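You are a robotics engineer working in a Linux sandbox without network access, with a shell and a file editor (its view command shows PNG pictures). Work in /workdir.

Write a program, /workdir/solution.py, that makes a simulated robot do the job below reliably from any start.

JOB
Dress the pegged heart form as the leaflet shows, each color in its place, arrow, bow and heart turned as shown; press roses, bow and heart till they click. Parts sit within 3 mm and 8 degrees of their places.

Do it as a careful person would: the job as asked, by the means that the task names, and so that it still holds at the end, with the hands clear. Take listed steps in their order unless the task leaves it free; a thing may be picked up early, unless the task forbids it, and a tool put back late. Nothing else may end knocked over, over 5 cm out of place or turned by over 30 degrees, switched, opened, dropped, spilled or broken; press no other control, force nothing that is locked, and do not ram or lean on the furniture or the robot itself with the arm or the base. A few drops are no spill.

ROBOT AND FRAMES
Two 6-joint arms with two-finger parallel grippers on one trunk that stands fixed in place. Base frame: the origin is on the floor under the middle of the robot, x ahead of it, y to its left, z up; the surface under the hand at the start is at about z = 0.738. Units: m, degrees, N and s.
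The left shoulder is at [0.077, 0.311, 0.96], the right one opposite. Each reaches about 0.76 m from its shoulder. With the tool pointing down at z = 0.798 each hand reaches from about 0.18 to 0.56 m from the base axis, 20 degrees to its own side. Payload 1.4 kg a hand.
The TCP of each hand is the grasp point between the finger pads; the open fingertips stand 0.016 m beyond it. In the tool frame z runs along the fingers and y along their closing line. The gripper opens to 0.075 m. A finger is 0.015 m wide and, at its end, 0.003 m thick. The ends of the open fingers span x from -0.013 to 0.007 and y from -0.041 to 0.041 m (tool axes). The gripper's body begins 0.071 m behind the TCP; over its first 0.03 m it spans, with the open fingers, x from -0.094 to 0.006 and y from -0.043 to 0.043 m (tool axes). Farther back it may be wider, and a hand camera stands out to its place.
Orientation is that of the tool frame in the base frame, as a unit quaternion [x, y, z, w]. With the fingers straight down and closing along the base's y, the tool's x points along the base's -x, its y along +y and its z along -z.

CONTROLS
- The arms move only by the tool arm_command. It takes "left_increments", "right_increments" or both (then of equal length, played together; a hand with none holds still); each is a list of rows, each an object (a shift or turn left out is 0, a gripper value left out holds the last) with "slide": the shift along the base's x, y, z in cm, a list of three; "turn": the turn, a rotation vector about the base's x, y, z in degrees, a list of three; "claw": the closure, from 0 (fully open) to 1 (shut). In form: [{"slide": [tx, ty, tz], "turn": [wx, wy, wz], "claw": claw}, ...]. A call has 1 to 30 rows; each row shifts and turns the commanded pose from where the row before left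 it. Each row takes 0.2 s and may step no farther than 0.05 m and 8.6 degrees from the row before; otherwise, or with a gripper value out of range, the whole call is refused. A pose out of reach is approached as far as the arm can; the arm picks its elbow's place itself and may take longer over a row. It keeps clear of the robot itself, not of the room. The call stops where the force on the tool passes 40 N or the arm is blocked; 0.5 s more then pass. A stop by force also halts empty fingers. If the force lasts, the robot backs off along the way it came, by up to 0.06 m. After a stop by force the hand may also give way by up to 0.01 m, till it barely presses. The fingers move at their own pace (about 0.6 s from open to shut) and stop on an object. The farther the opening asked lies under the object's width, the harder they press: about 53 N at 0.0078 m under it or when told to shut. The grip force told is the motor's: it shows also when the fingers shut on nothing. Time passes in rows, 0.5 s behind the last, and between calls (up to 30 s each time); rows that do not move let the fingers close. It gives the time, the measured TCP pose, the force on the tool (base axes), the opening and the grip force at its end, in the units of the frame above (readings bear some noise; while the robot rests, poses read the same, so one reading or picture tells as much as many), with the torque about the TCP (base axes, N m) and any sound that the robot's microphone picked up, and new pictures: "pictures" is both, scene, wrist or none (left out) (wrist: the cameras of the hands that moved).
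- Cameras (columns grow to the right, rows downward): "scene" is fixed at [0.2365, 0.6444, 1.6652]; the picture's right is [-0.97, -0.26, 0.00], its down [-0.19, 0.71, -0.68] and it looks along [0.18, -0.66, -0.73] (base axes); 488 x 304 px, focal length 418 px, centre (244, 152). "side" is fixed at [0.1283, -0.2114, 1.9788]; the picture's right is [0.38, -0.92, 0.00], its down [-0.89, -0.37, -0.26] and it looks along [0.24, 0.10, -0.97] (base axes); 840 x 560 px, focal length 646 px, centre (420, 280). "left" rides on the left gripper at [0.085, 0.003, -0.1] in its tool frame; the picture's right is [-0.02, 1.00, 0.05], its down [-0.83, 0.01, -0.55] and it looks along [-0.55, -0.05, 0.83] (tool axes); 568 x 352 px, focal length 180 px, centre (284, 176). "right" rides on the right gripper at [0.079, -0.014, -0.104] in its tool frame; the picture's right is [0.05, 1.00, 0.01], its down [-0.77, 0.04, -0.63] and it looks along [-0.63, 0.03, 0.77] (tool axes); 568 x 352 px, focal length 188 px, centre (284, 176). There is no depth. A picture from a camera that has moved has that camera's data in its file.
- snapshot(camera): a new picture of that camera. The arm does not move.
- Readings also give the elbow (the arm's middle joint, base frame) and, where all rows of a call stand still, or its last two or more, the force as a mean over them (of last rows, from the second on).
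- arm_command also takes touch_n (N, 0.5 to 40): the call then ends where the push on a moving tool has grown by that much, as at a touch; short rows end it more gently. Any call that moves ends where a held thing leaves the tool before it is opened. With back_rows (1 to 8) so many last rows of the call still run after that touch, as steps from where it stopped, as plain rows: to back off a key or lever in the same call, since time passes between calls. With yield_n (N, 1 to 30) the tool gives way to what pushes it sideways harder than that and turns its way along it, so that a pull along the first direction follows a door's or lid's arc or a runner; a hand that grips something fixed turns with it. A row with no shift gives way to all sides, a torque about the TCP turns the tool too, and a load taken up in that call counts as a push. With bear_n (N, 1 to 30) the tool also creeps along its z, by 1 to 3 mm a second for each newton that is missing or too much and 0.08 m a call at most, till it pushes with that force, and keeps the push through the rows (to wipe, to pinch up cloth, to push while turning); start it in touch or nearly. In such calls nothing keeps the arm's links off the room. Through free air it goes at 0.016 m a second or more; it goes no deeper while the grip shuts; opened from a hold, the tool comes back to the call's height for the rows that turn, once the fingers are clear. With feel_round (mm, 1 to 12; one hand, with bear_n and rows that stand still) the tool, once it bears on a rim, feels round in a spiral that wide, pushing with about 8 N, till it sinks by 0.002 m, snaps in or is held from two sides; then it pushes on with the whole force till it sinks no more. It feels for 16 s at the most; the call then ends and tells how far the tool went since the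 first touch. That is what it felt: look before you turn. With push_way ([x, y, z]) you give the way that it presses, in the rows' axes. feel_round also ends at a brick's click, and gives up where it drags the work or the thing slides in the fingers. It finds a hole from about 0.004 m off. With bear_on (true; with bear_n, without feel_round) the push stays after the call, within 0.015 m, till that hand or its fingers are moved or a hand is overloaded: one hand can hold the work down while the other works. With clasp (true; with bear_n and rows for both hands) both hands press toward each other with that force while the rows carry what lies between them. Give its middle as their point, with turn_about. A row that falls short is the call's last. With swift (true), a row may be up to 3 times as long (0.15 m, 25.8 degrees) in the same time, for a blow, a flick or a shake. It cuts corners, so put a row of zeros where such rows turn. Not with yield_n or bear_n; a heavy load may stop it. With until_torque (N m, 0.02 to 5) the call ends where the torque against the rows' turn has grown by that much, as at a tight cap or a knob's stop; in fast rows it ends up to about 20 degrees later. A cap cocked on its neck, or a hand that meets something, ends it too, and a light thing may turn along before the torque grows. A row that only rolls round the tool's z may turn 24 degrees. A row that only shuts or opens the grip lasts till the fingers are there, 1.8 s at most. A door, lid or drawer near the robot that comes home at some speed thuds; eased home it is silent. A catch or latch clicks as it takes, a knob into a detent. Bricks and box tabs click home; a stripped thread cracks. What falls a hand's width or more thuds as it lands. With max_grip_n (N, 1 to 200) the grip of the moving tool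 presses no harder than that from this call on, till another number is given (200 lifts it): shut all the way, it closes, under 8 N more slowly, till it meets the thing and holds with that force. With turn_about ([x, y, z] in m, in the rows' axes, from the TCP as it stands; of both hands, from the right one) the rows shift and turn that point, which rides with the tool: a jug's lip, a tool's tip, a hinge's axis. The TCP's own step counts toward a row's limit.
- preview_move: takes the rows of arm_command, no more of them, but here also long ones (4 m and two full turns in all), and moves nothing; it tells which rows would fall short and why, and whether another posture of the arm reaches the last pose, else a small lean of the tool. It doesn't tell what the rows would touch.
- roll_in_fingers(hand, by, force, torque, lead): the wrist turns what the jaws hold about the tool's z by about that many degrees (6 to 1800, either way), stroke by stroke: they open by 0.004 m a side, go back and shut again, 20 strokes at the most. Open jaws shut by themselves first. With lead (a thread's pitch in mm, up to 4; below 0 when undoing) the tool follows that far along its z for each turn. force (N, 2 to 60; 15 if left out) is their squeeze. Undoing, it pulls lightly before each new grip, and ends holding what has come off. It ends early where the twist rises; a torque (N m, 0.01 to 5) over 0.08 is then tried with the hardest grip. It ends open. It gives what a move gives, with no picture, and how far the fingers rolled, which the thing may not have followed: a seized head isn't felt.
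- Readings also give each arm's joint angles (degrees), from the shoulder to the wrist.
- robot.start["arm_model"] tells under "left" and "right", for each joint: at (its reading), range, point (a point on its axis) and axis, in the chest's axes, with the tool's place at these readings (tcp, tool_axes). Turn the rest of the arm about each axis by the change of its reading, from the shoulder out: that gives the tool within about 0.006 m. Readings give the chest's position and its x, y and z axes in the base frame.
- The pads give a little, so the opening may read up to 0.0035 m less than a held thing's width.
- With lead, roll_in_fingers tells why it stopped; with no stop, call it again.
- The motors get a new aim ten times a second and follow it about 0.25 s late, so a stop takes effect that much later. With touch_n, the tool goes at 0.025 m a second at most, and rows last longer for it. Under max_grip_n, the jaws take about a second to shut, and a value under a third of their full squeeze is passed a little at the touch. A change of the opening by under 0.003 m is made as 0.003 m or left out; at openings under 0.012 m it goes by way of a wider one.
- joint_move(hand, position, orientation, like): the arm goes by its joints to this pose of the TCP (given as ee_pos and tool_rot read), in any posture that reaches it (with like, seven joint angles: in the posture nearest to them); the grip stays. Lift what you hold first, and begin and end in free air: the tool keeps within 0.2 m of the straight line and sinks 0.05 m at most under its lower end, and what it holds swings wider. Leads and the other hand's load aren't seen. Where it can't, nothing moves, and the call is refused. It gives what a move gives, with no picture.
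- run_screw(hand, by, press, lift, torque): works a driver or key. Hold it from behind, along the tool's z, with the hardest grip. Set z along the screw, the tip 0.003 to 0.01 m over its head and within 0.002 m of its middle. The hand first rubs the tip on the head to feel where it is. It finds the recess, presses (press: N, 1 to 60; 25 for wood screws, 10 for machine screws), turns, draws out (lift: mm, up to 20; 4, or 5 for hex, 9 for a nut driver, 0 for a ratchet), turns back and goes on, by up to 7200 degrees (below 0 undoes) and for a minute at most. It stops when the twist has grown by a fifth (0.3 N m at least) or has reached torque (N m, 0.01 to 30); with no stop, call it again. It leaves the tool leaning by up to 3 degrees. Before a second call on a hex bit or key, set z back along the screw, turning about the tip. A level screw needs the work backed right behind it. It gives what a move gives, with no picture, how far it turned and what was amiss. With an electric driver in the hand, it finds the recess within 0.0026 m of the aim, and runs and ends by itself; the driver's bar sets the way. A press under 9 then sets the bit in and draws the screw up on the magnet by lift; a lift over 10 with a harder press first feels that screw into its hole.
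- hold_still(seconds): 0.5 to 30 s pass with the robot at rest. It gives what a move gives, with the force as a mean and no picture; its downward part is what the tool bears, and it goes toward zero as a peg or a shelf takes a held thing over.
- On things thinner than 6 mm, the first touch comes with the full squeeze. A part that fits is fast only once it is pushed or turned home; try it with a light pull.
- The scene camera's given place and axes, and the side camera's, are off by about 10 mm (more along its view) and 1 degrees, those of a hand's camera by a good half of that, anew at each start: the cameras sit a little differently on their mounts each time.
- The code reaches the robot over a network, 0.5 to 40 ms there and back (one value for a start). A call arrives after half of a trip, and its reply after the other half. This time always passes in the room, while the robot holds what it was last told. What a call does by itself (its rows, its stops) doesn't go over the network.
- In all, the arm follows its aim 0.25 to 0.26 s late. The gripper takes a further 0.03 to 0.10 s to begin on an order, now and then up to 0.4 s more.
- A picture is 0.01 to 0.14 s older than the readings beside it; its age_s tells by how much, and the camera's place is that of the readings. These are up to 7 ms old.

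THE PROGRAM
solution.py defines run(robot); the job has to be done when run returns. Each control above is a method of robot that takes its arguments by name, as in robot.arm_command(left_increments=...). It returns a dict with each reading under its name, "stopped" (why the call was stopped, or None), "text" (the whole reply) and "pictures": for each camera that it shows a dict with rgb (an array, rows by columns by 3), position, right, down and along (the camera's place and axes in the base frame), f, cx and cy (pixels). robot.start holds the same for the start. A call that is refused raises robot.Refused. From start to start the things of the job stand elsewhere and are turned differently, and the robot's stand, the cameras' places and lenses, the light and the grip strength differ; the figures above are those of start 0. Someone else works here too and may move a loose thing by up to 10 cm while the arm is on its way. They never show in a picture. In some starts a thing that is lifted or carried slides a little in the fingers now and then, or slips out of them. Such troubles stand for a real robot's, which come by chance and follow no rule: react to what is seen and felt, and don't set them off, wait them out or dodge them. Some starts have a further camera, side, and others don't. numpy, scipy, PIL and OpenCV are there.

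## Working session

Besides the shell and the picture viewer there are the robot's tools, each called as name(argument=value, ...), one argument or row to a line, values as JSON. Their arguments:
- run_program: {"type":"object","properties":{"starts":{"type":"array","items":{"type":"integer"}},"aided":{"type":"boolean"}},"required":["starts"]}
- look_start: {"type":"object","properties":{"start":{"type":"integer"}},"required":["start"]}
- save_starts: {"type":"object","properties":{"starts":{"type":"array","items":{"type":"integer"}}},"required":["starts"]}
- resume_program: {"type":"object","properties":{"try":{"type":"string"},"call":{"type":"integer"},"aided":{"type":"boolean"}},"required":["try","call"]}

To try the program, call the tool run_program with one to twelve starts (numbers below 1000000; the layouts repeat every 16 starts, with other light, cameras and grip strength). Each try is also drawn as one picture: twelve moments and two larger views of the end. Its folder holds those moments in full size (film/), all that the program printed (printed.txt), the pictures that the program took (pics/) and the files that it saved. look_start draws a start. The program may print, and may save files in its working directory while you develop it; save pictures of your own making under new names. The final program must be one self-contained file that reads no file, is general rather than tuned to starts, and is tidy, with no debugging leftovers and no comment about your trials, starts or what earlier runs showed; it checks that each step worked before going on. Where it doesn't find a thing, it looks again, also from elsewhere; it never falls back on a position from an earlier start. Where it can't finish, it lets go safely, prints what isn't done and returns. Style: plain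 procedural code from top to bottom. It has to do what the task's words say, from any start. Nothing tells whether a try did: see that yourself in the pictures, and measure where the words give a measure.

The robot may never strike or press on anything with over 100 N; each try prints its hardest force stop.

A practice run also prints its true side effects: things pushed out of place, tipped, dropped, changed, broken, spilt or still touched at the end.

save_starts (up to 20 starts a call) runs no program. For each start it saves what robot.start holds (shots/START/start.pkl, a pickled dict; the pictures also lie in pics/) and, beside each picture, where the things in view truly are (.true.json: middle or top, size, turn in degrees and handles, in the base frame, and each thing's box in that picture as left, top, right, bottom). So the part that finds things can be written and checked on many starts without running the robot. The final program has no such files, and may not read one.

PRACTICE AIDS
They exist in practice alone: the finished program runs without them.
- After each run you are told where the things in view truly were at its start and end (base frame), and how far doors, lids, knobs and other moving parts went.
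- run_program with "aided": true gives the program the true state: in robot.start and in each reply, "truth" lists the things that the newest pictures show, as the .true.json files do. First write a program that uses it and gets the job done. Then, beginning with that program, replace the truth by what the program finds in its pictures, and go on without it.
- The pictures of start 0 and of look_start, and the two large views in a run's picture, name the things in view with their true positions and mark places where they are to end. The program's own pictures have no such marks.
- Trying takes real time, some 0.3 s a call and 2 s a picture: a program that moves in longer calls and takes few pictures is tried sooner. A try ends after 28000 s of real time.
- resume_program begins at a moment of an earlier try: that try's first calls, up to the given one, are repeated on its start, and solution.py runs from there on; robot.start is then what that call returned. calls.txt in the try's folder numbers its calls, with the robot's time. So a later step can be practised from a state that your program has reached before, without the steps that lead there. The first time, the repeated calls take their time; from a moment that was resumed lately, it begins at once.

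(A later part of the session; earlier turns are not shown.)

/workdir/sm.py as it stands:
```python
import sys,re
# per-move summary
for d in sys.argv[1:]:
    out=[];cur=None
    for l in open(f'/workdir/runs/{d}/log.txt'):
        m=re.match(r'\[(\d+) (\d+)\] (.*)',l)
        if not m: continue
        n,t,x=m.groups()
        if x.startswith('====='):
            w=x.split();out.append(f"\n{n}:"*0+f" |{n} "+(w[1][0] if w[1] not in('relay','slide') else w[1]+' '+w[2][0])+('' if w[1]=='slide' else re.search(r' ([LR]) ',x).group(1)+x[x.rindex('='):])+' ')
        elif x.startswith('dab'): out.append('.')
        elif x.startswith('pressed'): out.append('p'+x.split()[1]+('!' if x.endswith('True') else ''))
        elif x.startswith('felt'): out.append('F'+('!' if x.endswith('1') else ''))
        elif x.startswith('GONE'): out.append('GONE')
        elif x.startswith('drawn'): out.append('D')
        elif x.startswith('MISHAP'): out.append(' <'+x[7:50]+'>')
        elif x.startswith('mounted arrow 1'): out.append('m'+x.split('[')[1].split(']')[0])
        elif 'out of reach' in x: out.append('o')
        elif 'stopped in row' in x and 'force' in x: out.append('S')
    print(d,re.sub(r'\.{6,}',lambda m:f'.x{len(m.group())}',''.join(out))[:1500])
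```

```bash
cd /workdir; ls; wc -l src/*; python3 sm.py 031_start334 031_start1603 031_start1610
```

```text
W.py
__pycache__
a1.py
bowv.pkl
build.py
c1.py
c2.py
c3.py
c4.py
c5.py
calls.py
col.pkl
dabs.pkl
dev.py
e1.py
e2.py
e20.py
e3.py
e30.py
e31.py
e4.py
e5.py
e6.py
e7.py
e8.py
e9.py
e_res.py
ed.py
eps.pkl
f0.py
f1.py
f2.py
f3.py
f4.py
fake.py
formavg.npy
fviews.pkl
g0.py
g1.py
g2.py
gcams.pkl
gfit.pkl
k0.py
kin.py
last.sh
leaf.py
leaf2.py
leaf3.py
lg.sh
lib.py
m.py
mont.py
o0.pkl
o1
o1.pkl
o1.txt
o2
o2.txt
p1.py
p2.py
p3.py
pics
plot.py
q1.py
q10.py
q11.py
q12.py
q13.py
q14.py
q15.py
q16.py
q17.py
q18.py
q19.py
q2.py
q20.py
q21.py
q22.py
q23.py
q24.py
q25.py
q3.py
q30.py
q31.py
q32.py
q33.py
q34.py
q35.py
q36.py
q4.py
q40.py
q41.py
q42.py
q43.py
q44.py
q45.py
q46.py
q47.py
q48.py
q49.py
q5.py
q50.py
q51.py
q52.py
q53.py
q54.py
q55.py
q56.py
q57.py
q58.py
q59.py
q6.py
q60.py
q7.py
q8.py
q9.py
res.sh
rp.py
runs
shots
sights
sm.py
solution.py
src
src_v2
src_v3
src_v4
src_v5
start0
t1.py
tr.py
tt.py
v
vis.py
worlds
wviews.pkl
   110 src/10_base.py
    88 src/15_shapes.py
   221 src/20_arm.py
   151 src/25_space.py
   212 src/30_vision.py
   139 src/40_calib.py
   109 src/45_survey.py
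   122 src/50_parts.py
   268 src/55_find.py
   248 src/60_plan.py
   266 src/70_handle.py
   137 src/80_job.py
  2071 total
031_start334  |90 rR=1.0 .p19! |110 rR=1.3 .p19! |132 rL=1.5 .p12! |154 cR=0.9 .p12! |176 cL=1.1 .p12! |198 cL=1.1 GONE |214 cL=1.2 .p12! |233 cL=1.8 ..p19! |251 pR=1.1 .p12! |270 pL=2.4 .p12! |290 pL=2.1 .p12! <no way to take the pink rose> <no way to take the pink rose> <no way to take the pink rose> <no way to take the pink rose> <no way to take the pink rose> <no way to take the pink rose> <no way to take the pink rose> <no way to take the pink rose> <no pink rose in sight> <no way to take the pink rose>
031_start1603  |90 rL=1.5 GONE |106 rR=1.7 .p12.p19! |128 rR=1.7 .....p19! |173 rL=2.4  <the red rose sits askew in the fingers> |252 rL=3.7 .x12p12....oF.x28F.x40F.x46p12.p12.....oF <the red rose does not go home> |512 rL=3.7 .x16F.x28ooooop38oF.x40F.x52oF <the red rose does not go home> |772 rL=4.6 .x15p12.p12oF.x28oF.x22ooooop38.op12.x12ooooop38.ooooop38.ooooop38.op12..oF.x31ooooop38.
031_start1610  |90 rR=0.9 .x6p19! |121 rL=1.4 .x6p12! |151 rL=1.8 ....p12! |171 cR=1.0 .p19! |196 cL=0.8 ..p12! |222 cR=1.6 ..p19! |242 cL=1.5 .p12! |265 pR=1.4 .x8p12! |294 pR=1.6 .x6p12! |321 pR=4.7 .oop26! |343 relay pL=7.0 [26.25  3.12] 0.0 oS <stopped in row 4 (left hand): the force on > |410 relay pR=4.2 [28.35 13.23] 0.0 D |424 pR=1.3 .x7p19! |447 aR=1.9 FFFm7.07 |497 aR=0.5 Fm0.77 |519 bR=3.6 .p12! |537 hR=0.8 .p12!
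```

```bash
cd /workdir; cat src/10_base.py src/15_shapes.py src/20_arm.py src/25_space.py
```

```text
"""Dresses the pegged heart form with roses, arrow, bow and heart, as the leaflet shows.

Poses are 4 x 4 matrices in the base frame. Shapes are given in mm for a kit of nominal size;
the size of the kit at hand is measured.
"""
import itertools

import cv2
import numpy as np
from scipy.optimize import least_squares, linprog
from scipy.spatial.transform import Rotation

MM = 0.001
DEG = np.pi / 180
UP = np.array([0.0, 0.0, 1.0])
DOWN = np.diag([-1.0, 1.0, -1.0])
inv = np.linalg.inv
norm = np.linalg.norm


# ---------------------------------------------------------------- geometry

def spin(axis, angle):
    """Rotation matrix about the x (0), y (1) or z (2) axis."""
    c, s = np.cos(angle), np.sin(angle)
    if axis == 0:
        return np.array([[1, 0, 0], [0, c, -s], [0, s, c]])
    if axis == 1:
        return np.array([[c, 0, s], [0, 1, 0], [-s, 0, c]])
    return np.array([[c, -s, 0], [s, c, 0], [0, 0, 1]])


def frame(point, rotation=np.eye(3)):
    pose = np.eye(4)
    pose[:3, :3] = rotation
    pose[:3, 3] = point
    return pose


def rotation_of(vector):
    return cv2.Rodrigues(np.array(vector, float))[0]


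def vector_of(rotation):
    return Rotation.from_matrix(rotation).as_rotvec()


def twist(change):
    """Pose from a shift and a rotation vector."""
    return frame(change[:3], rotation_of(change[3:6]))


def nudged(pose, change):
    """The pose shifted along, and turned about its own origin round, the base axes."""
    return frame(pose[:3, 3] + change[:3], rotation_of(change[3:6]) @ pose[:3, :3])


def between(start, end):
    """The change that nudges one pose to another."""
    return np.r_[end[:3, 3] - start[:3, 3], vector_of(end[:3, :3] @ start[:3, :3].T)]


def raised(pose, height):
    return frame(pose[:3, 3] + height * UP, pose[:3, :3])


def carry(pose, points):
    return np.asarray(points) @ pose[:3, :3].T + pose[:3, 3]


def heading(pose):
    return np.arctan2(pose[1, 0], pose[0, 0])


def lean(pose):
    return np.arccos(np.clip(pose[2, 2], -1, 1))


def unit(vectors):
    return vectors / (norm(vectors, axis=-1, keepdims=True) + 1e-12)


def jacobian(function, x, step=1e-5):
    value = function(x)
    return value, np.array([(function(x + step * e) - value) / step for e in np.eye(len(x))]).T


def circle(radius, centre=(0, 0), count=24):
    angles = np.arange(count) * 2 * np.pi / count
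    return np.c_[np.cos(angles), np.sin(angles)] * radius + centre


def layers(outline, *heights):
    """Copies of a flat outline at the given heights."""
    return np.vstack([np.c_[outline, np.full(len(outline), float(z))] for z in heights])


def depth_in(outline, point):
    """How far a point lies inside an outline, seen from above."""
    return cv2.pointPolygonTest(outline, (float(point[0]), float(point[1])), True)


def box(xs, ys, zs):
    return np.array(list(itertools.product(xs, ys, zs)), float)


def turned(*profile):
    """Corners of a round body, from its radii and their heights."""
    return np.vstack([layers(circle(radius), height) for radius, height in profile])


# ---------------------------------------------------------------- the kit

# The form's frame lies in its top face, with y from the tip to the lobes. Leaves (x, y, slant) and pegs
# run anticlockwise from the tip.
RIGHT_LEAVES = np.array([[20.1, -100.6, -31.3], [60.3, -60.4, -59.2], [99.9, -19.5, -29.6], [125.2, 28.2, -26.5],
                         [117.4, 79.4, 43.6], [77.2, 112.1, 58.0], [25.5, 109.5, -52.4]])
LEAVES = np.vstack([RIGHT_LEAVES, RIGHT_LEAVES[::-1] * [-1, 1, -1]])
RIGHT_PEGS = np.array([[0, -120.6], [40.2, -80.4], [80.4, -40.2], [119.3, 1.1], [131.2, 55.3], [103.6, 103.5],
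                       [50.8, 120.8], [0, 98.4]])
PEGS = np.vstack([RIGHT_PEGS, RIGHT_PEGS[6:0:-1] * [-1, 1]])
PEG_RADIUS, PEG_TOP, FORM_HEIGHT = 2.5, 9.2, 20
LOBE_CENTRE, LOBE_RADIUS, HALF_BAND = np.array([54.9, 43.4]), 77.1, 22.0


def band_line(offset, sweep=115, length=0.98):
    """Points and outward normals along the form's band, that far outside its middle line."""
    angles = np.linspace(-45, sweep, 16) * DEG
    normals = np.c_[np.cos(angles), np.sin(angles)]
    points = LOBE_CENTRE + normals * (LOBE_RADIUS + offset)
    run = np.linspace(0.05, length, 14)[:, None] * (LOBE_CENTRE[0] + LOBE_RADIUS * normals[0, 0])
    points, normals = np.vstack([points, points[0] - run]), np.vstack([normals, normals[0] + 0 * run])
    return np.vstack([points, points * [-1, 1]]), np.vstack([normals, normals * [-1, 1]])


def form_edges():
    """The edges in the form's top face: for each kind its map's name, points and outward normals."""
    t = np.linspace(-0.75, 0.75, 6)
    points, normals = [], []
    for (x, y, slant), side in itertools.product(LEAVES, (1, -1)):
        turn = spin(2, slant * DEG)[:2, :2]
        points.append(np.c_[16.5 * t, side * 7 * (1 - t * t)] @ turn.T + [x, y])
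        normals.append(unit(np.c_[14 * t / 16.5, side + 0 * t]) @ turn.T)
    outer, inner = band_line(HALF_BAND), band_line(-HALF_BAND, 125, 0.85)
    return [("green", layers(np.vstack(points), 0), layers(np.vstack(normals), 0)),
            ("warm", layers(np.vstack([outer[0], inner[0]]), 0), layers(np.vstack([outer[1], -inner[1]]), 0))]


FORM_EDGES, BAND = form_edges(), layers(band_line(HALF_BAND)[0], 0, -FORM_HEIGHT)

# A part's frame lies in its bottom face, at its hole; the arrow's lies under its peg, with x toward the head.
# Its shape is a list of convex pieces, each with the name of the map in which it stands out.
HEART_LOBE = np.array([[6, -15.3], [21.9, 0.3], [24.8, 6.4], [25.5, 9.7], [25.2, 13.1], [24, 16.3], [22, 19.2],
                       [19.2, 21.4], [16, 22.7], [12.5, 22.9], [9.2, 22.1], [6.2, 20.5], [3.8, 18.4], [2, 15.8],
                       [0, 9.7], [0, -15.3]])
BOW_LOOP = np.array([[9.9, 5.3], [28.3, 6.6], [32.6, 2.7], [34.4, -11.7], [29.2, -18.2], [7.8, -4.8]])
BOW_TAIL = np.array([[9.1, -7.5], [25.1, -39.9], [16.7, -36.5], [13.2, -44.5], [2.1, -11.4]])
FEATHER = np.array([[-156.4, 0], [-168.3, 19.4], [-139.7, 19.4], [-127.8, 8.2], [-127.8, 0]])
SHAFT = np.linspace(-127.8, 132.2, 9)
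ARROW_TOP, ARROW_HOLES = 11.7, np.array([[116.0, 0], [-116.0, 0]])
BLOOM_WIDTH, BLOOM_HEIGHT = 44, 27
MIDDLES = {"rose": BLOOM_HEIGHT, "heart": 7.5, "bow": 9}
ROSE_TILTS = {0: 0.0, 30: 0.25, 62: 0.15, 98: 0.25, 148: 0.15, 180: 0.15}    # how a rose may lie, each with a penalty
SHAPES = {
    "rose": [("dark green", turned((11.5, 0), (11.5, 14.1))),
             ("pale", turned((11.5, 14.1), (22.5, 27), (17.6, 33), (7, 38)))],
    "heart": [("red", layers(outline, 0, 15))
              for outline in (HEART_LOBE, HEART_LOBE * [-1, 1], [[6, -15.3], [-6, -15.3], [0, -22.9], [0, 0]])],
    "bow": [("teal", turned((8.6, 0), (10.5, 12), (9.9, 17), (7, 21.5)))]
    + [("teal", layers(BOW_LOOP * [side, 1], 0.4, 16.8)) for side in (1, -1)]
    + [("teal", layers(BOW_TAIL[corners] * [side, 1], 1.8, 2.6))
       for side in (1, -1) for corners in ([0, 1, 2, 4], [0, 2, 3, 4])],
    "arrow": [("pale", layers([[a, 8.2], [b, 8.2], [a, -8.2], [b, -8.2]], ARROW_TOP)) for a, b in zip(SHAFT, SHAFT[1:])]
    + [("pale", layers(outline, ARROW_TOP))
       for outline in (FEATHER, FEATHER * [1, -1], [[132.2, 20.2], [132.2, -20.2], [168.2, 0]])]
    + [("dark", layers(circle(2.8, hole), ARROW_TOP + 0.01)) for hole in ARROW_HOLES]}
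MATERIALS = {"red rose": "red", "pink rose": "pale", "cream rose": "pale",
             "heart": "red", "bow": "teal", "arrow": "pale"}

# The room that a part takes, as round-ended bars: the two ends, the radius, bottom and top.
BULK = {"rose": [((0, 0), (0, 0), 12, 0, 38), ((0, 0), (0, 0), 18, 16, 36), ((0, 0), (0, 0), 22.5, 22, 33)],
        "heart": [((-12, 10), (12, 10), 13.5, 0, 15), ((0, -11), (0, 0), 12, 0, 15)],
        "bow": [((-22, -5), (22, -5), 13, 0, 17), ((0, 0), (0, 0), 10.5, 0, 22), ((-13, -32), (13, -32), 12, 0, 2.5)],
        "arrow": [((-160, 0), (160, 0), 8.2, 0, 12), ((-152, 0), (-143, 0), 22, 0, 12), ((142, 0), (142, 0), 21, 0, 12),
                  ((0, 0), (0, 0), 2.5, 0, 21)],
        "form": [(a, b, HALF_BAND, -FORM_HEIGHT, 0) for a, b in zip(PEGS, np.roll(PEGS, 1, 0))]
        + [(peg, peg, PEG_RADIUS, 0, PEG_TOP) for peg in PEGS]}

TABLE_HEIGHT, BOARD_THICKNESS = 0.738, 8.7 * MM    # the first is only a guess to begin the measuring with
LEAFLET_WIDTH, LEAFLET_HEIGHT, LEAFLET_LEAN = 0.4, 0.3, 25 * DEG

# The leaflet's steps: which part goes where in the form's frame (x, y, z in mm, turn).
ARROW_RUN, ARROW_MIDDLE = PEGS[4] - PEGS[12], (PEGS[4] + PEGS[12]) / 2
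STEPS = [(colour + " rose", (*PEGS[peg], 0, 0))
         for colour, pegs in (("red", (3, 11, 0)), ("cream", (5, 9, 1, 13)), ("pink", (6, 8, 2, 10))) for peg in pegs]
STEPS += [("arrow", (*ARROW_MIDDLE, 0, np.arctan2(ARROW_RUN[1], ARROW_RUN[0]))), ("bow", (*PEGS[7], 0, 0)),
          ("heart", (*ARROW_MIDDLE, ARROW_TOP, 0))]


# ---------------------------------------------------------------- arms

LINKS = np.array([[0, 0, 0], [20, 0, 0], [0, 0, 264], [245, 0, 60], [0, 0, -74], [0, 0, 0]]) * MM
AXES = (2, 1, 1, 1, 0, 2)
WRIST_TO_TCP = np.array([44, 0, 166.3]) * MM
LOWEST = np.array([-140, -88, -72, -178, -88, -118]) * DEG
HIGHEST = np.array([140, 118, 85, -2, 88, 118]) * DEG
FRICTION = np.array([0.35, 0.58, 1.1, 0.8, 0.6, 0.6]) * DEG        # by how much a joint trails its aim
BACKLASH = np.array([0.17, 0.09, 0.03, 0.05, 0.12, 0.07]) * DEG    # by how much a link trails its motor
FLEX = np.array([0, 0.06, 0.15, 0.3, 0.17, 0]) * DEG               # per N m of the arm's own weight
STIFFNESS = np.array([80, 80, 80, 10, 10, 10])                     # N m for each radian off the aim
OPENING = 75 * MM
PLATE_FRONT = 0.16                                                 # of the plate on which the arms stand


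def chain(arm, joints):
    """Tool pose, joint places and joint axes of the ideal arm."""
    point, rotation, places, axes = arm["base"], np.eye(3), [], []
    for link, axis, angle in zip(LINKS, AXES, joints):
        point = point + rotation @ link
        rotation = rotation @ spin(axis, angle)
        places.append(point)
        axes.append(rotation[:, axis])
    rotation = rotation @ DOWN
    return frame(point + rotation @ WRIST_TO_TCP, rotation), np.array(places), np.array(axes)


def stance_of(arm, pose):
    """A tool pose as the arm's swing, the wrist's reach and height, and its pitch, yaw and roll."""
    wrist = pose[:3, 3] - pose[:3, :3] @ WRIST_TO_TCP - arm["base"]
    swing = np.arctan2(wrist[1], wrist[0])
    m = spin(2, -swing) @ pose[:3, :3] @ DOWN
    pitch = np.arctan2(m[0, 2], m[2, 2])
    reach = np.hypot(wrist[0], wrist[1]) - LINKS[1, 0] - LINKS[4, 2] * np.sin(pitch)
    height = wrist[2] - LINKS[4, 2] * np.cos(pitch)
    return np.array([swing, reach, height, pitch, -np.arcsin(np.clip(m[1, 2], -1, 1)), np.arctan2(m[1, 0], m[1, 1])])


def joints_of(stance):
    """Joint angles of a stance; out of reach, those of the arm stretched toward it."""
    swing, reach, height, pitch, yaw, roll = stance
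    upper, fore = LINKS[2, 2], np.hypot(LINKS[3, 0], LINKS[3, 2])
    bend = np.arccos(np.clip((reach ** 2 + height ** 2 - upper ** 2 - fore ** 2) / (2 * upper * fore), -1, 1))
    shoulder = np.arctan2(reach, height) - np.arctan2(fore * np.sin(bend), upper + fore * np.cos(bend))
    elbow = bend - np.arctan2(LINKS[3, 0], LINKS[3, 2])
    return np.array([swing, shoulder, elbow, pitch - shoulder - elbow, yaw, roll])


def joint_room(joints):
    """How far the joint nearest to an end of its range is from it."""
    return min((joints - LOWEST).min(), (HIGHEST - joints).min())


def weight_torques(arm, joints):
    pose, places, axes = chain(arm, joints)
    middles = np.vstack([(places[1:4] + places[2:5]) / 2, places[4] + 0.055 * pose[:3, 2]])
    borne = np.array([1.3, 1.0, 0.45, 1.0]) * 9.8 * (np.arange(6)[:, None] <= np.array([1, 2, 3, 5]))
    lever = borne @ middles - borne.sum(1)[:, None] * places
    return axes[:, 1] * lever[:, 0] - axes[:, 0] * lever[:, 1]


def friction(arm, joints):
    """By how much the joints trail their aims; the shoulder does so the more, the more it bears."""
    return FRICTION + np.eye(6)[1] * 0.085 * DEG * np.abs(weight_torques(arm, joints))


def joint_errors(arm, joints, slack, errors):
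    return errors[:6] + (FLEX + np.r_[0, errors[9:13], 0]) * weight_torques(arm, joints) - BACKLASH * slack


def true_pose(arm, joints, slack=0.0, errors=None):
    """Where the tool truly is at these readings, by the arm's measured errors."""
    errors = arm["errors"] if errors is None else errors
    pose = chain(arm, joints + joint_errors(arm, joints, slack, errors))[0]
    pose[:3, 3] += errors[6:9]
    return pose


def readings_for(arm, pose):
    """The joint readings at which the tool truly has this pose."""
    joints = joints_of(stance_of(arm, frame(pose[:3, 3] - arm["errors"][6:9], pose[:3, :3])))
    return joints - joint_errors(arm, joints, 0.0, arm["errors"])


def motion_matrix(arm, joints, point):
    """Shift of a point that rides with the tool, and the tool's turn, for a turn of each joint."""
    _, places, axes = chain(arm, joints)
    return np.vstack([np.cross(axes, point - places).T, axes.T])


def take_readings(arm, reply):
    name = arm["name"]
    signs = [-1, 1, 1, 1, 1, 1] if name == "left" else [1, 1, 1, 1, -1, -1]
    joints = (np.delete(reply[name + "_joint angles"], 2) - [0, 0, 90, 90, 90, 0]) * DEG * signs
    read = frame(reply[name + "_ee_pos"], Rotation.from_quat(reply[name + "_tool_rot"]).as_matrix())
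    chest = frame(reply["chest position"], Rotation.from_matrix(np.transpose(reply["chest axes"])).as_matrix())
    read = frame(arm["chest"]) @ inv(chest) @ read
    pose = chain(arm, joints)[0]
    weights = np.repeat([5.0, 0.5], 3)
    system = np.vstack([weights[:, None] * motion_matrix(arm, joints, pose[:3, 3]), np.eye(6)])
    joints = joints + np.linalg.lstsq(system, np.r_[weights * between(pose, read), np.zeros(6)], rcond=None)[0]
    arm["slack"] = np.clip(arm["slack"] + (joints - arm.get("joints", joints)) / BACKLASH, -1, 1)
    arm.update(joints=joints, angles=list(reply[name + "_joint angles"]), width=reply[name + "_gripper_width"])
    arm["force"] = np.array(reply[name + "_ft_force"])  #D
    arm["pose"] = true_pose(arm, joints, arm["slack"])
    if arm["load"]:
        arm["load"]["pose"] = arm["pose"] @ arm["grip"]
    arm["picture"] = reply.get("pictures", {}).get(name)
    arm["clicks"] += "snap" in reply["text"] or "click" in reply["text"]


def new_arm(robot, name):
    start = robot.start
    foot = start["arm_model"][name]["point"][0]
    arm = dict(robot=robot, name=name, side=1 if name == "left" else -1, errors=np.zeros(13), slack=np.zeros(6),
               base=np.array(start["chest position"]) + [foot[0], foot[1], 0], chest=start["chest position"],
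               clicks=0, load=None, plan=None, failures=[], balance=np.ones(3, np.float32))
    take_readings(arm, start)
    picture = arm["picture"]
    axes = Rotation.from_matrix(np.array([picture["right"], picture["down"], picture["along"]]).T).as_matrix()
    arm["mount"] = inv(chain(arm, arm["joints"])[0]) @ frame(picture["position"], axes)
    arm.update(aim=arm["joints"].copy(), field=np.arctan(picture["cy"] / picture["f"]))
    return arm


def rows_for(arm, aims):
    """Rows that take the commanded pose through these joint aims, each with the aim at its end."""
    rows, last = [], arm["aim"]
    for aim in aims:
        for count in itertools.count(2):
            stages = np.linspace(last, aim, count)
            steps = [between(chain(arm, a)[0], chain(arm, b)[0]) for a, b in zip(stages, stages[1:])]
            if all(norm(step[:3]) < 0.048 and norm(step[3:]) < 8.4 * DEG for step in steps):
                break
        rows += [(dict(slide=(step[:3] * 100).tolist(), turn=(step[3:] / DEG).tolist()), stage)
                 for step, stage in zip(steps, stages[1:])]
        last = aim
    return rows


def play(arm, rows, **options):
    reply = arm["robot"].arm_command(**{arm["name"] + "_increments": rows}, **options)
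    take_readings(arm, reply)
    return reply


def reset_aim(arm):
    """Sets the commanded pose to the present one, so that it is known exactly."""
    arm["aim"] = np.clip(arm["joints"], LOWEST + 0.3 * DEG, HIGHEST - 0.3 * DEG)
    pose = chain(arm, arm["aim"])[0]
    try:
        take_readings(arm, arm["robot"].joint_move(hand=arm["name"], position=pose[:3, 3].tolist(), like=arm["angles"],
                                                   orientation=Rotation.from_matrix(pose[:3, :3]).as_quat().tolist()))
    except arm["robot"].Refused:
        arm["aim"] = arm["joints"].copy()


def command(arm, aims, width=None, picture=False, touching=False):
    """Plays joint aims, a row apart. A stop of the robot is raised, or where a touch is meant, given back."""
    aims = [np.clip(aim, LOWEST + 0.3 * DEG, HIGHEST - 0.3 * DEG) for aim in aims]
    while aims:
        rows, aims = map(list, zip(*rows_for(arm, aims)))
        if width is not None:
            rows[0]["claw"] = float(np.clip(1 - width / OPENING, 0, 1))
        reply = play(arm, rows[:30], pictures="wrist" if picture and len(rows) <= 30 else "none")
        arm["aim"], aims = aims[:30][-1], aims[30:]
        if reply["stopped"] or "out of reach" in reply["text"]:
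            reset_aim(arm)
        if reply["stopped"] and touching:
            return reply["stopped"]
        if reply["stopped"]:
            raise RuntimeError(reply["stopped"])
    return None


def stay(arm, rows=1, **options):
    command(arm, [arm["aim"]] * rows, **options)


def follow(arm, path, rest=1, **options):
    """Goes through joint readings, aiming each joint ahead by what its friction holds back, and ends without strain."""
    aims, last, lead = [], arm["joints"], np.zeros(6)
    for joints in path:
        lead = np.where(np.abs(joints - last) > 0.05 * DEG, friction(arm, joints) * np.sign(joints - last), 0.8 * lead)
        aims.append(joints + lead)
        last = joints
    command(arm, aims + aims[-1:] * rest + [last], **options)


def glide(arm, goal, step=0.012, **options):
    """Takes the tool along a straight line."""
    start = arm["pose"]
    change = between(start, goal)
    count = int(max(norm(change[:3]) / step, norm(change[3:]) / (5 * DEG))) + 1
    follow(arm, [readings_for(arm, nudged(start, change * (i + 1) / count)) for i in range(count)], **options)


def shift_joints(arm, change, **options):
    """Turns some joints a little, while friction holds the others."""
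    aim = arm["aim"] + change
    command(arm, [aim + np.sign(change) * friction(arm, aim)] * 3 + [aim], **options)


def steer(arm, grip, goal, lever, tolerance, above=0.0):
    """Brings a frame that rides with the tool to a goal, by the shoulder and the wrist, whose joints move finely.

    The heading counts as at the end of the lever. Told to stay above the goal, it stops where the shoulder alone can
    let the frame down on it."""
    weights = np.array([1, 1, 1, 0, 0, lever])
    tolerances = np.r_[1, max(tolerance, above / 2), 1, [tolerance] * 3]
    for _ in range(8):
        pose = arm["pose"] @ grip
        effect = weights[:, None] * motion_matrix(arm, arm["joints"], pose[:3, 3]) * [0, 1, 0, 1, 1, lever > 0]
        change = np.linalg.lstsq(effect, weights * between(pose, goal), rcond=1e-6)[0]
        change[1] += above / effect[2, 1]
        misses = np.abs(change) * norm(effect, axis=0) / tolerances
        if misses.max() < 1:
            break
        shift_joints(arm, np.clip(0.8 * change * (misses > 0.7), -4 * DEG, 4 * DEG))
    note("steered", _, misses)  #D

# ---------------------------------------------------------------- keeping clear

def tool_turn(yaw, tilt=0.0, bank=0.0):
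    """The hand pointing down and facing the yaw, with its fingers tilted ahead and banked sideways."""
    return spin(2, yaw) @ spin(0, bank) @ spin(1, -tilt) @ DOWN


def bearing(arm, point):
    return np.arctan2(point[1] - arm["base"][1], point[0] - arm["base"][0])


def block(pose, half_sizes, radius=0.0):
    """An obstacle: a box, widened by a radius along its x and y."""
    return np.r_[inv(pose)[:3].ravel(), half_sizes, radius]


def blocks_of(kind, pose, scale):
    blocks = []
    for a, b, radius, bottom, top in BULK[kind]:
        run, size = np.subtract(b, a), scale * MM
        middle = frame(np.r_[a + run / 2, (bottom + top) / 2] * size, spin(2, np.arctan2(run[1], run[0])))
        blocks.append(block(pose @ middle, np.array([norm(run), 0, top - bottom]) * size / 2, radius * size))
    return blocks


def gaps_to(blocks, balls):
    """For each block, its distance from the nearest ball (x, y, z, radius)."""
    blocks = np.asarray(blocks)
    local = blocks[:, :12].reshape(-1, 3, 4) @ np.c_[balls[:, :3], np.ones(len(balls))].T
    x, y, z = (np.abs(local) - blocks[:, 12:15, None]).transpose(1, 0, 2)
    flat = np.hypot(x.clip(0), y.clip(0)) + np.maximum(x, y).clip(None, 0) - blocks[:, 15:]
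    return (np.hypot(flat.clip(0), z.clip(0)) + np.maximum(flat, z).clip(None, 0) - balls[:, 3]).min(1)


def finger_balls():
    z = np.array([16, 8, 0, -8, -16, -26, -36, -46, -56, -70])
    thick, back = np.interp(-z, [-16, 6, 16, 51, 56], [3, 5, 7, 22, 24]), np.interp(-z, [-16, 31, 65], [-8, -45, -68])
    corners = [(8 + 0 * z, 0 * z), (8 + 0 * z, thick), (back, 0 * z), (back, thick), (4 + back / 2, thick)]
    return np.vstack([np.c_[x, y, z, 0 * z] for x, y in corners]) * MM


FINGER = finger_balls()
PALM = np.array([[x, y, -91, 20] for x in (-16, -46, -76) for y in (-36, 0, 36)]
                + [[-44, 0, -130, 32], [-44, 0, -166, 45], [20, 0, -112, 12], [45, 0, -108, 12]]
                + [[x, side * y, z, radius] for side in (1, -1)
                   for x, y, z, radius in ((-88, 50, -74, 10), (68, 8, -104, 15), (86, 9, -124, 12))]) * MM


def hand_balls(pose, width):
    finger = FINGER + [0, width / 2, 0, 0]
    hand = np.vstack([finger, finger * [1, -1, 1, 1], PALM])
    return np.c_[carry(pose, hand[:, :3]), hand[:, 3]]


def arm_balls(arm, joints, width):
    """The hand and its arm as balls."""
    _, shoulder, elbow, wrist = chain(arm, joints)[1][:4]
    limbs = np.vstack([np.linspace(shoulder, elbow, 5)[3:], np.linspace(elbow, wrist, 5)[1:]])
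    return np.vstack([hand_balls(true_pose(arm, joints), width), np.c_[limbs, [0.05] * 5 + [0.07]]])


def part_balls(kind, pose, scale):
    """Points on a part's surface."""
    points = np.vstack([layers(circle(radius, centre, 8), bottom, top) for a, b, radius, bottom, top in BULK[kind]
                        for centre in np.linspace(a, b, 1 + int(norm(np.subtract(a, b)) / 20))])
    return np.c_[carry(pose, points * scale * MM), np.zeros(len(points))]


def other_arm(world, arm):
    return world["arms"]["left" if arm["name"] == "right" else "right"]


def part_blocks(world, parts):
    return [bulk for part in parts for bulk in blocks_of(part["kind"], part["pose"], world["scale"])]


TABLE_BLOCK, PLATE_BLOCK = 0, 1


def obstacles(world, arm, apart_from=()):
    """All that an arm has to keep clear of, beginning with the table, the robot's plate and its mast."""
    other = other_arm(world, arm)
    blocks = [block(frame([0, 0, world["table"] - 0.5]), [2, 2, 0.5]),
              block(frame(arm["chest"] - 0.13 * UP), [PLATE_FRONT + 6 * MM, 0.441, 0.042]),
              block(frame(arm["chest"]), [0, 0, 1], 0.04)] + world["furniture"]
    blocks += [block(frame(each["base"] - [0, 0, 0.03]), [0, 0, 0.08], 0.05) for each in (arm, other)]
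    if not any(thing is other for thing in apart_from):
        balls = arm_balls(other, other["joints"], other["width"])[2 * len(FINGER):]
        blocks += [block(frame(ball[:3]), [0, 0, ball[3]], ball[3]) for ball in balls]
        blocks.append(block(other["pose"] @ frame([-0.02, 0, -0.028]), [0.03, 0.055, 0.044]))
    if "scale" in world:
        blocks += blocks_of("form", world["form"], world["scale"])
    parts = [part for part in world["parts"] if not any(part is thing for thing in (arm["load"], *apart_from))]
    return np.array(blocks + part_blocks(world, parts))


def clearance(world, arm, blocks, joints, width):
    balls = arm_balls(arm, joints, width)
    if arm["load"]:
        pose = true_pose(arm, joints) @ arm["grip"]
        balls = np.vstack([balls, part_balls(arm["load"]["kind"], pose, world["scale"])])
    return gaps_to(blocks, balls).min()


def stance_path(arm, stances):
    """Joint readings, a row apart, along straight lines between stances."""
    path = []
    for a, b in zip(stances, stances[1:]):
        rows = max(np.hypot((b[0] - a[0]) * (max(a[1], b[1]) + 0.05), norm(b[1:3] - a[1:3])) / 0.04,
                   (abs(b[0] - a[0] + b[5] - a[5]) + norm(b[3:5] - a[3:5])) / (7.5 * DEG))
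        for share in np.linspace(0, 1, int(np.ceil(rows)) + 1)[1:]:
            stance = a + (b - a) * share
            stance[1] = min(stance[1], np.sqrt(max(0.5155 ** 2 - stance[2] ** 2, 0)))
            path.append(joints_of(stance))
    return path


def travel(world, arm, goal, width=None, rest=1, **options):
    """Takes the hand through free air to a pose: directly, or else up, across and down."""
    reset_aim(arm)
    blocks, span = obstacles(world, arm), max(arm["width"], width or 0)
    ends = [stance_of(arm, chain(arm, joints)[0]) for joints in (arm["joints"], readings_for(arm, goal))]
    heights = [pose[2, 3] - world["table"] for pose in (arm["pose"], goal)]
    best = None
    for height, reach in ((0, 1), (0.14, 1), (0.19, 1), (0.19, 0.3), (0.25, 0.25), (0.32, 0.22)):
        above = [end + np.eye(6)[2] * max(height - now, 0) for end, now in zip(ends, heights)]
        drawn_in = [np.r_[end[0], min(end[1], reach), end[2:]] for end in above]
        across = stance_path(arm, [above[0], drawn_in[0], drawn_in[1], above[1]])
        path = stance_path(arm, [ends[0], above[0]]) + across + stance_path(arm, [above[1], ends[1]])
        checks = [joints_of(above[0])] + across
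        checks += [(a + b) / 2 for a, b in zip(checks, checks[1:])]
        room = min(clearance(world, arm, blocks, joints, span) for joints in checks)
        if best is None or room > best[0] + 2 * MM:
            best = room, path
        if room > 0.022:
            break
    if best[0] < 0:
        raise RuntimeError("the arm's way is not free")
    path = [arm["joints"]] + best[1]
    if len(path) > 1:
        path.insert(-1, 0.3 * path[-2] + 0.7 * path[-1])
        path.insert(1, 0.6 * path[0] + 0.4 * path[1])
    follow(arm, path[1:] or path, rest, width=width, **options)


def park(world, arm):
    point = arm["base"] + [0.19, 0.2 * arm["side"], 0.03]
    if norm(arm["pose"][:3, 3] - point) > 0.04:
        travel(world, arm, frame(point, tool_turn(bearing(arm, point))), rest=0)
```

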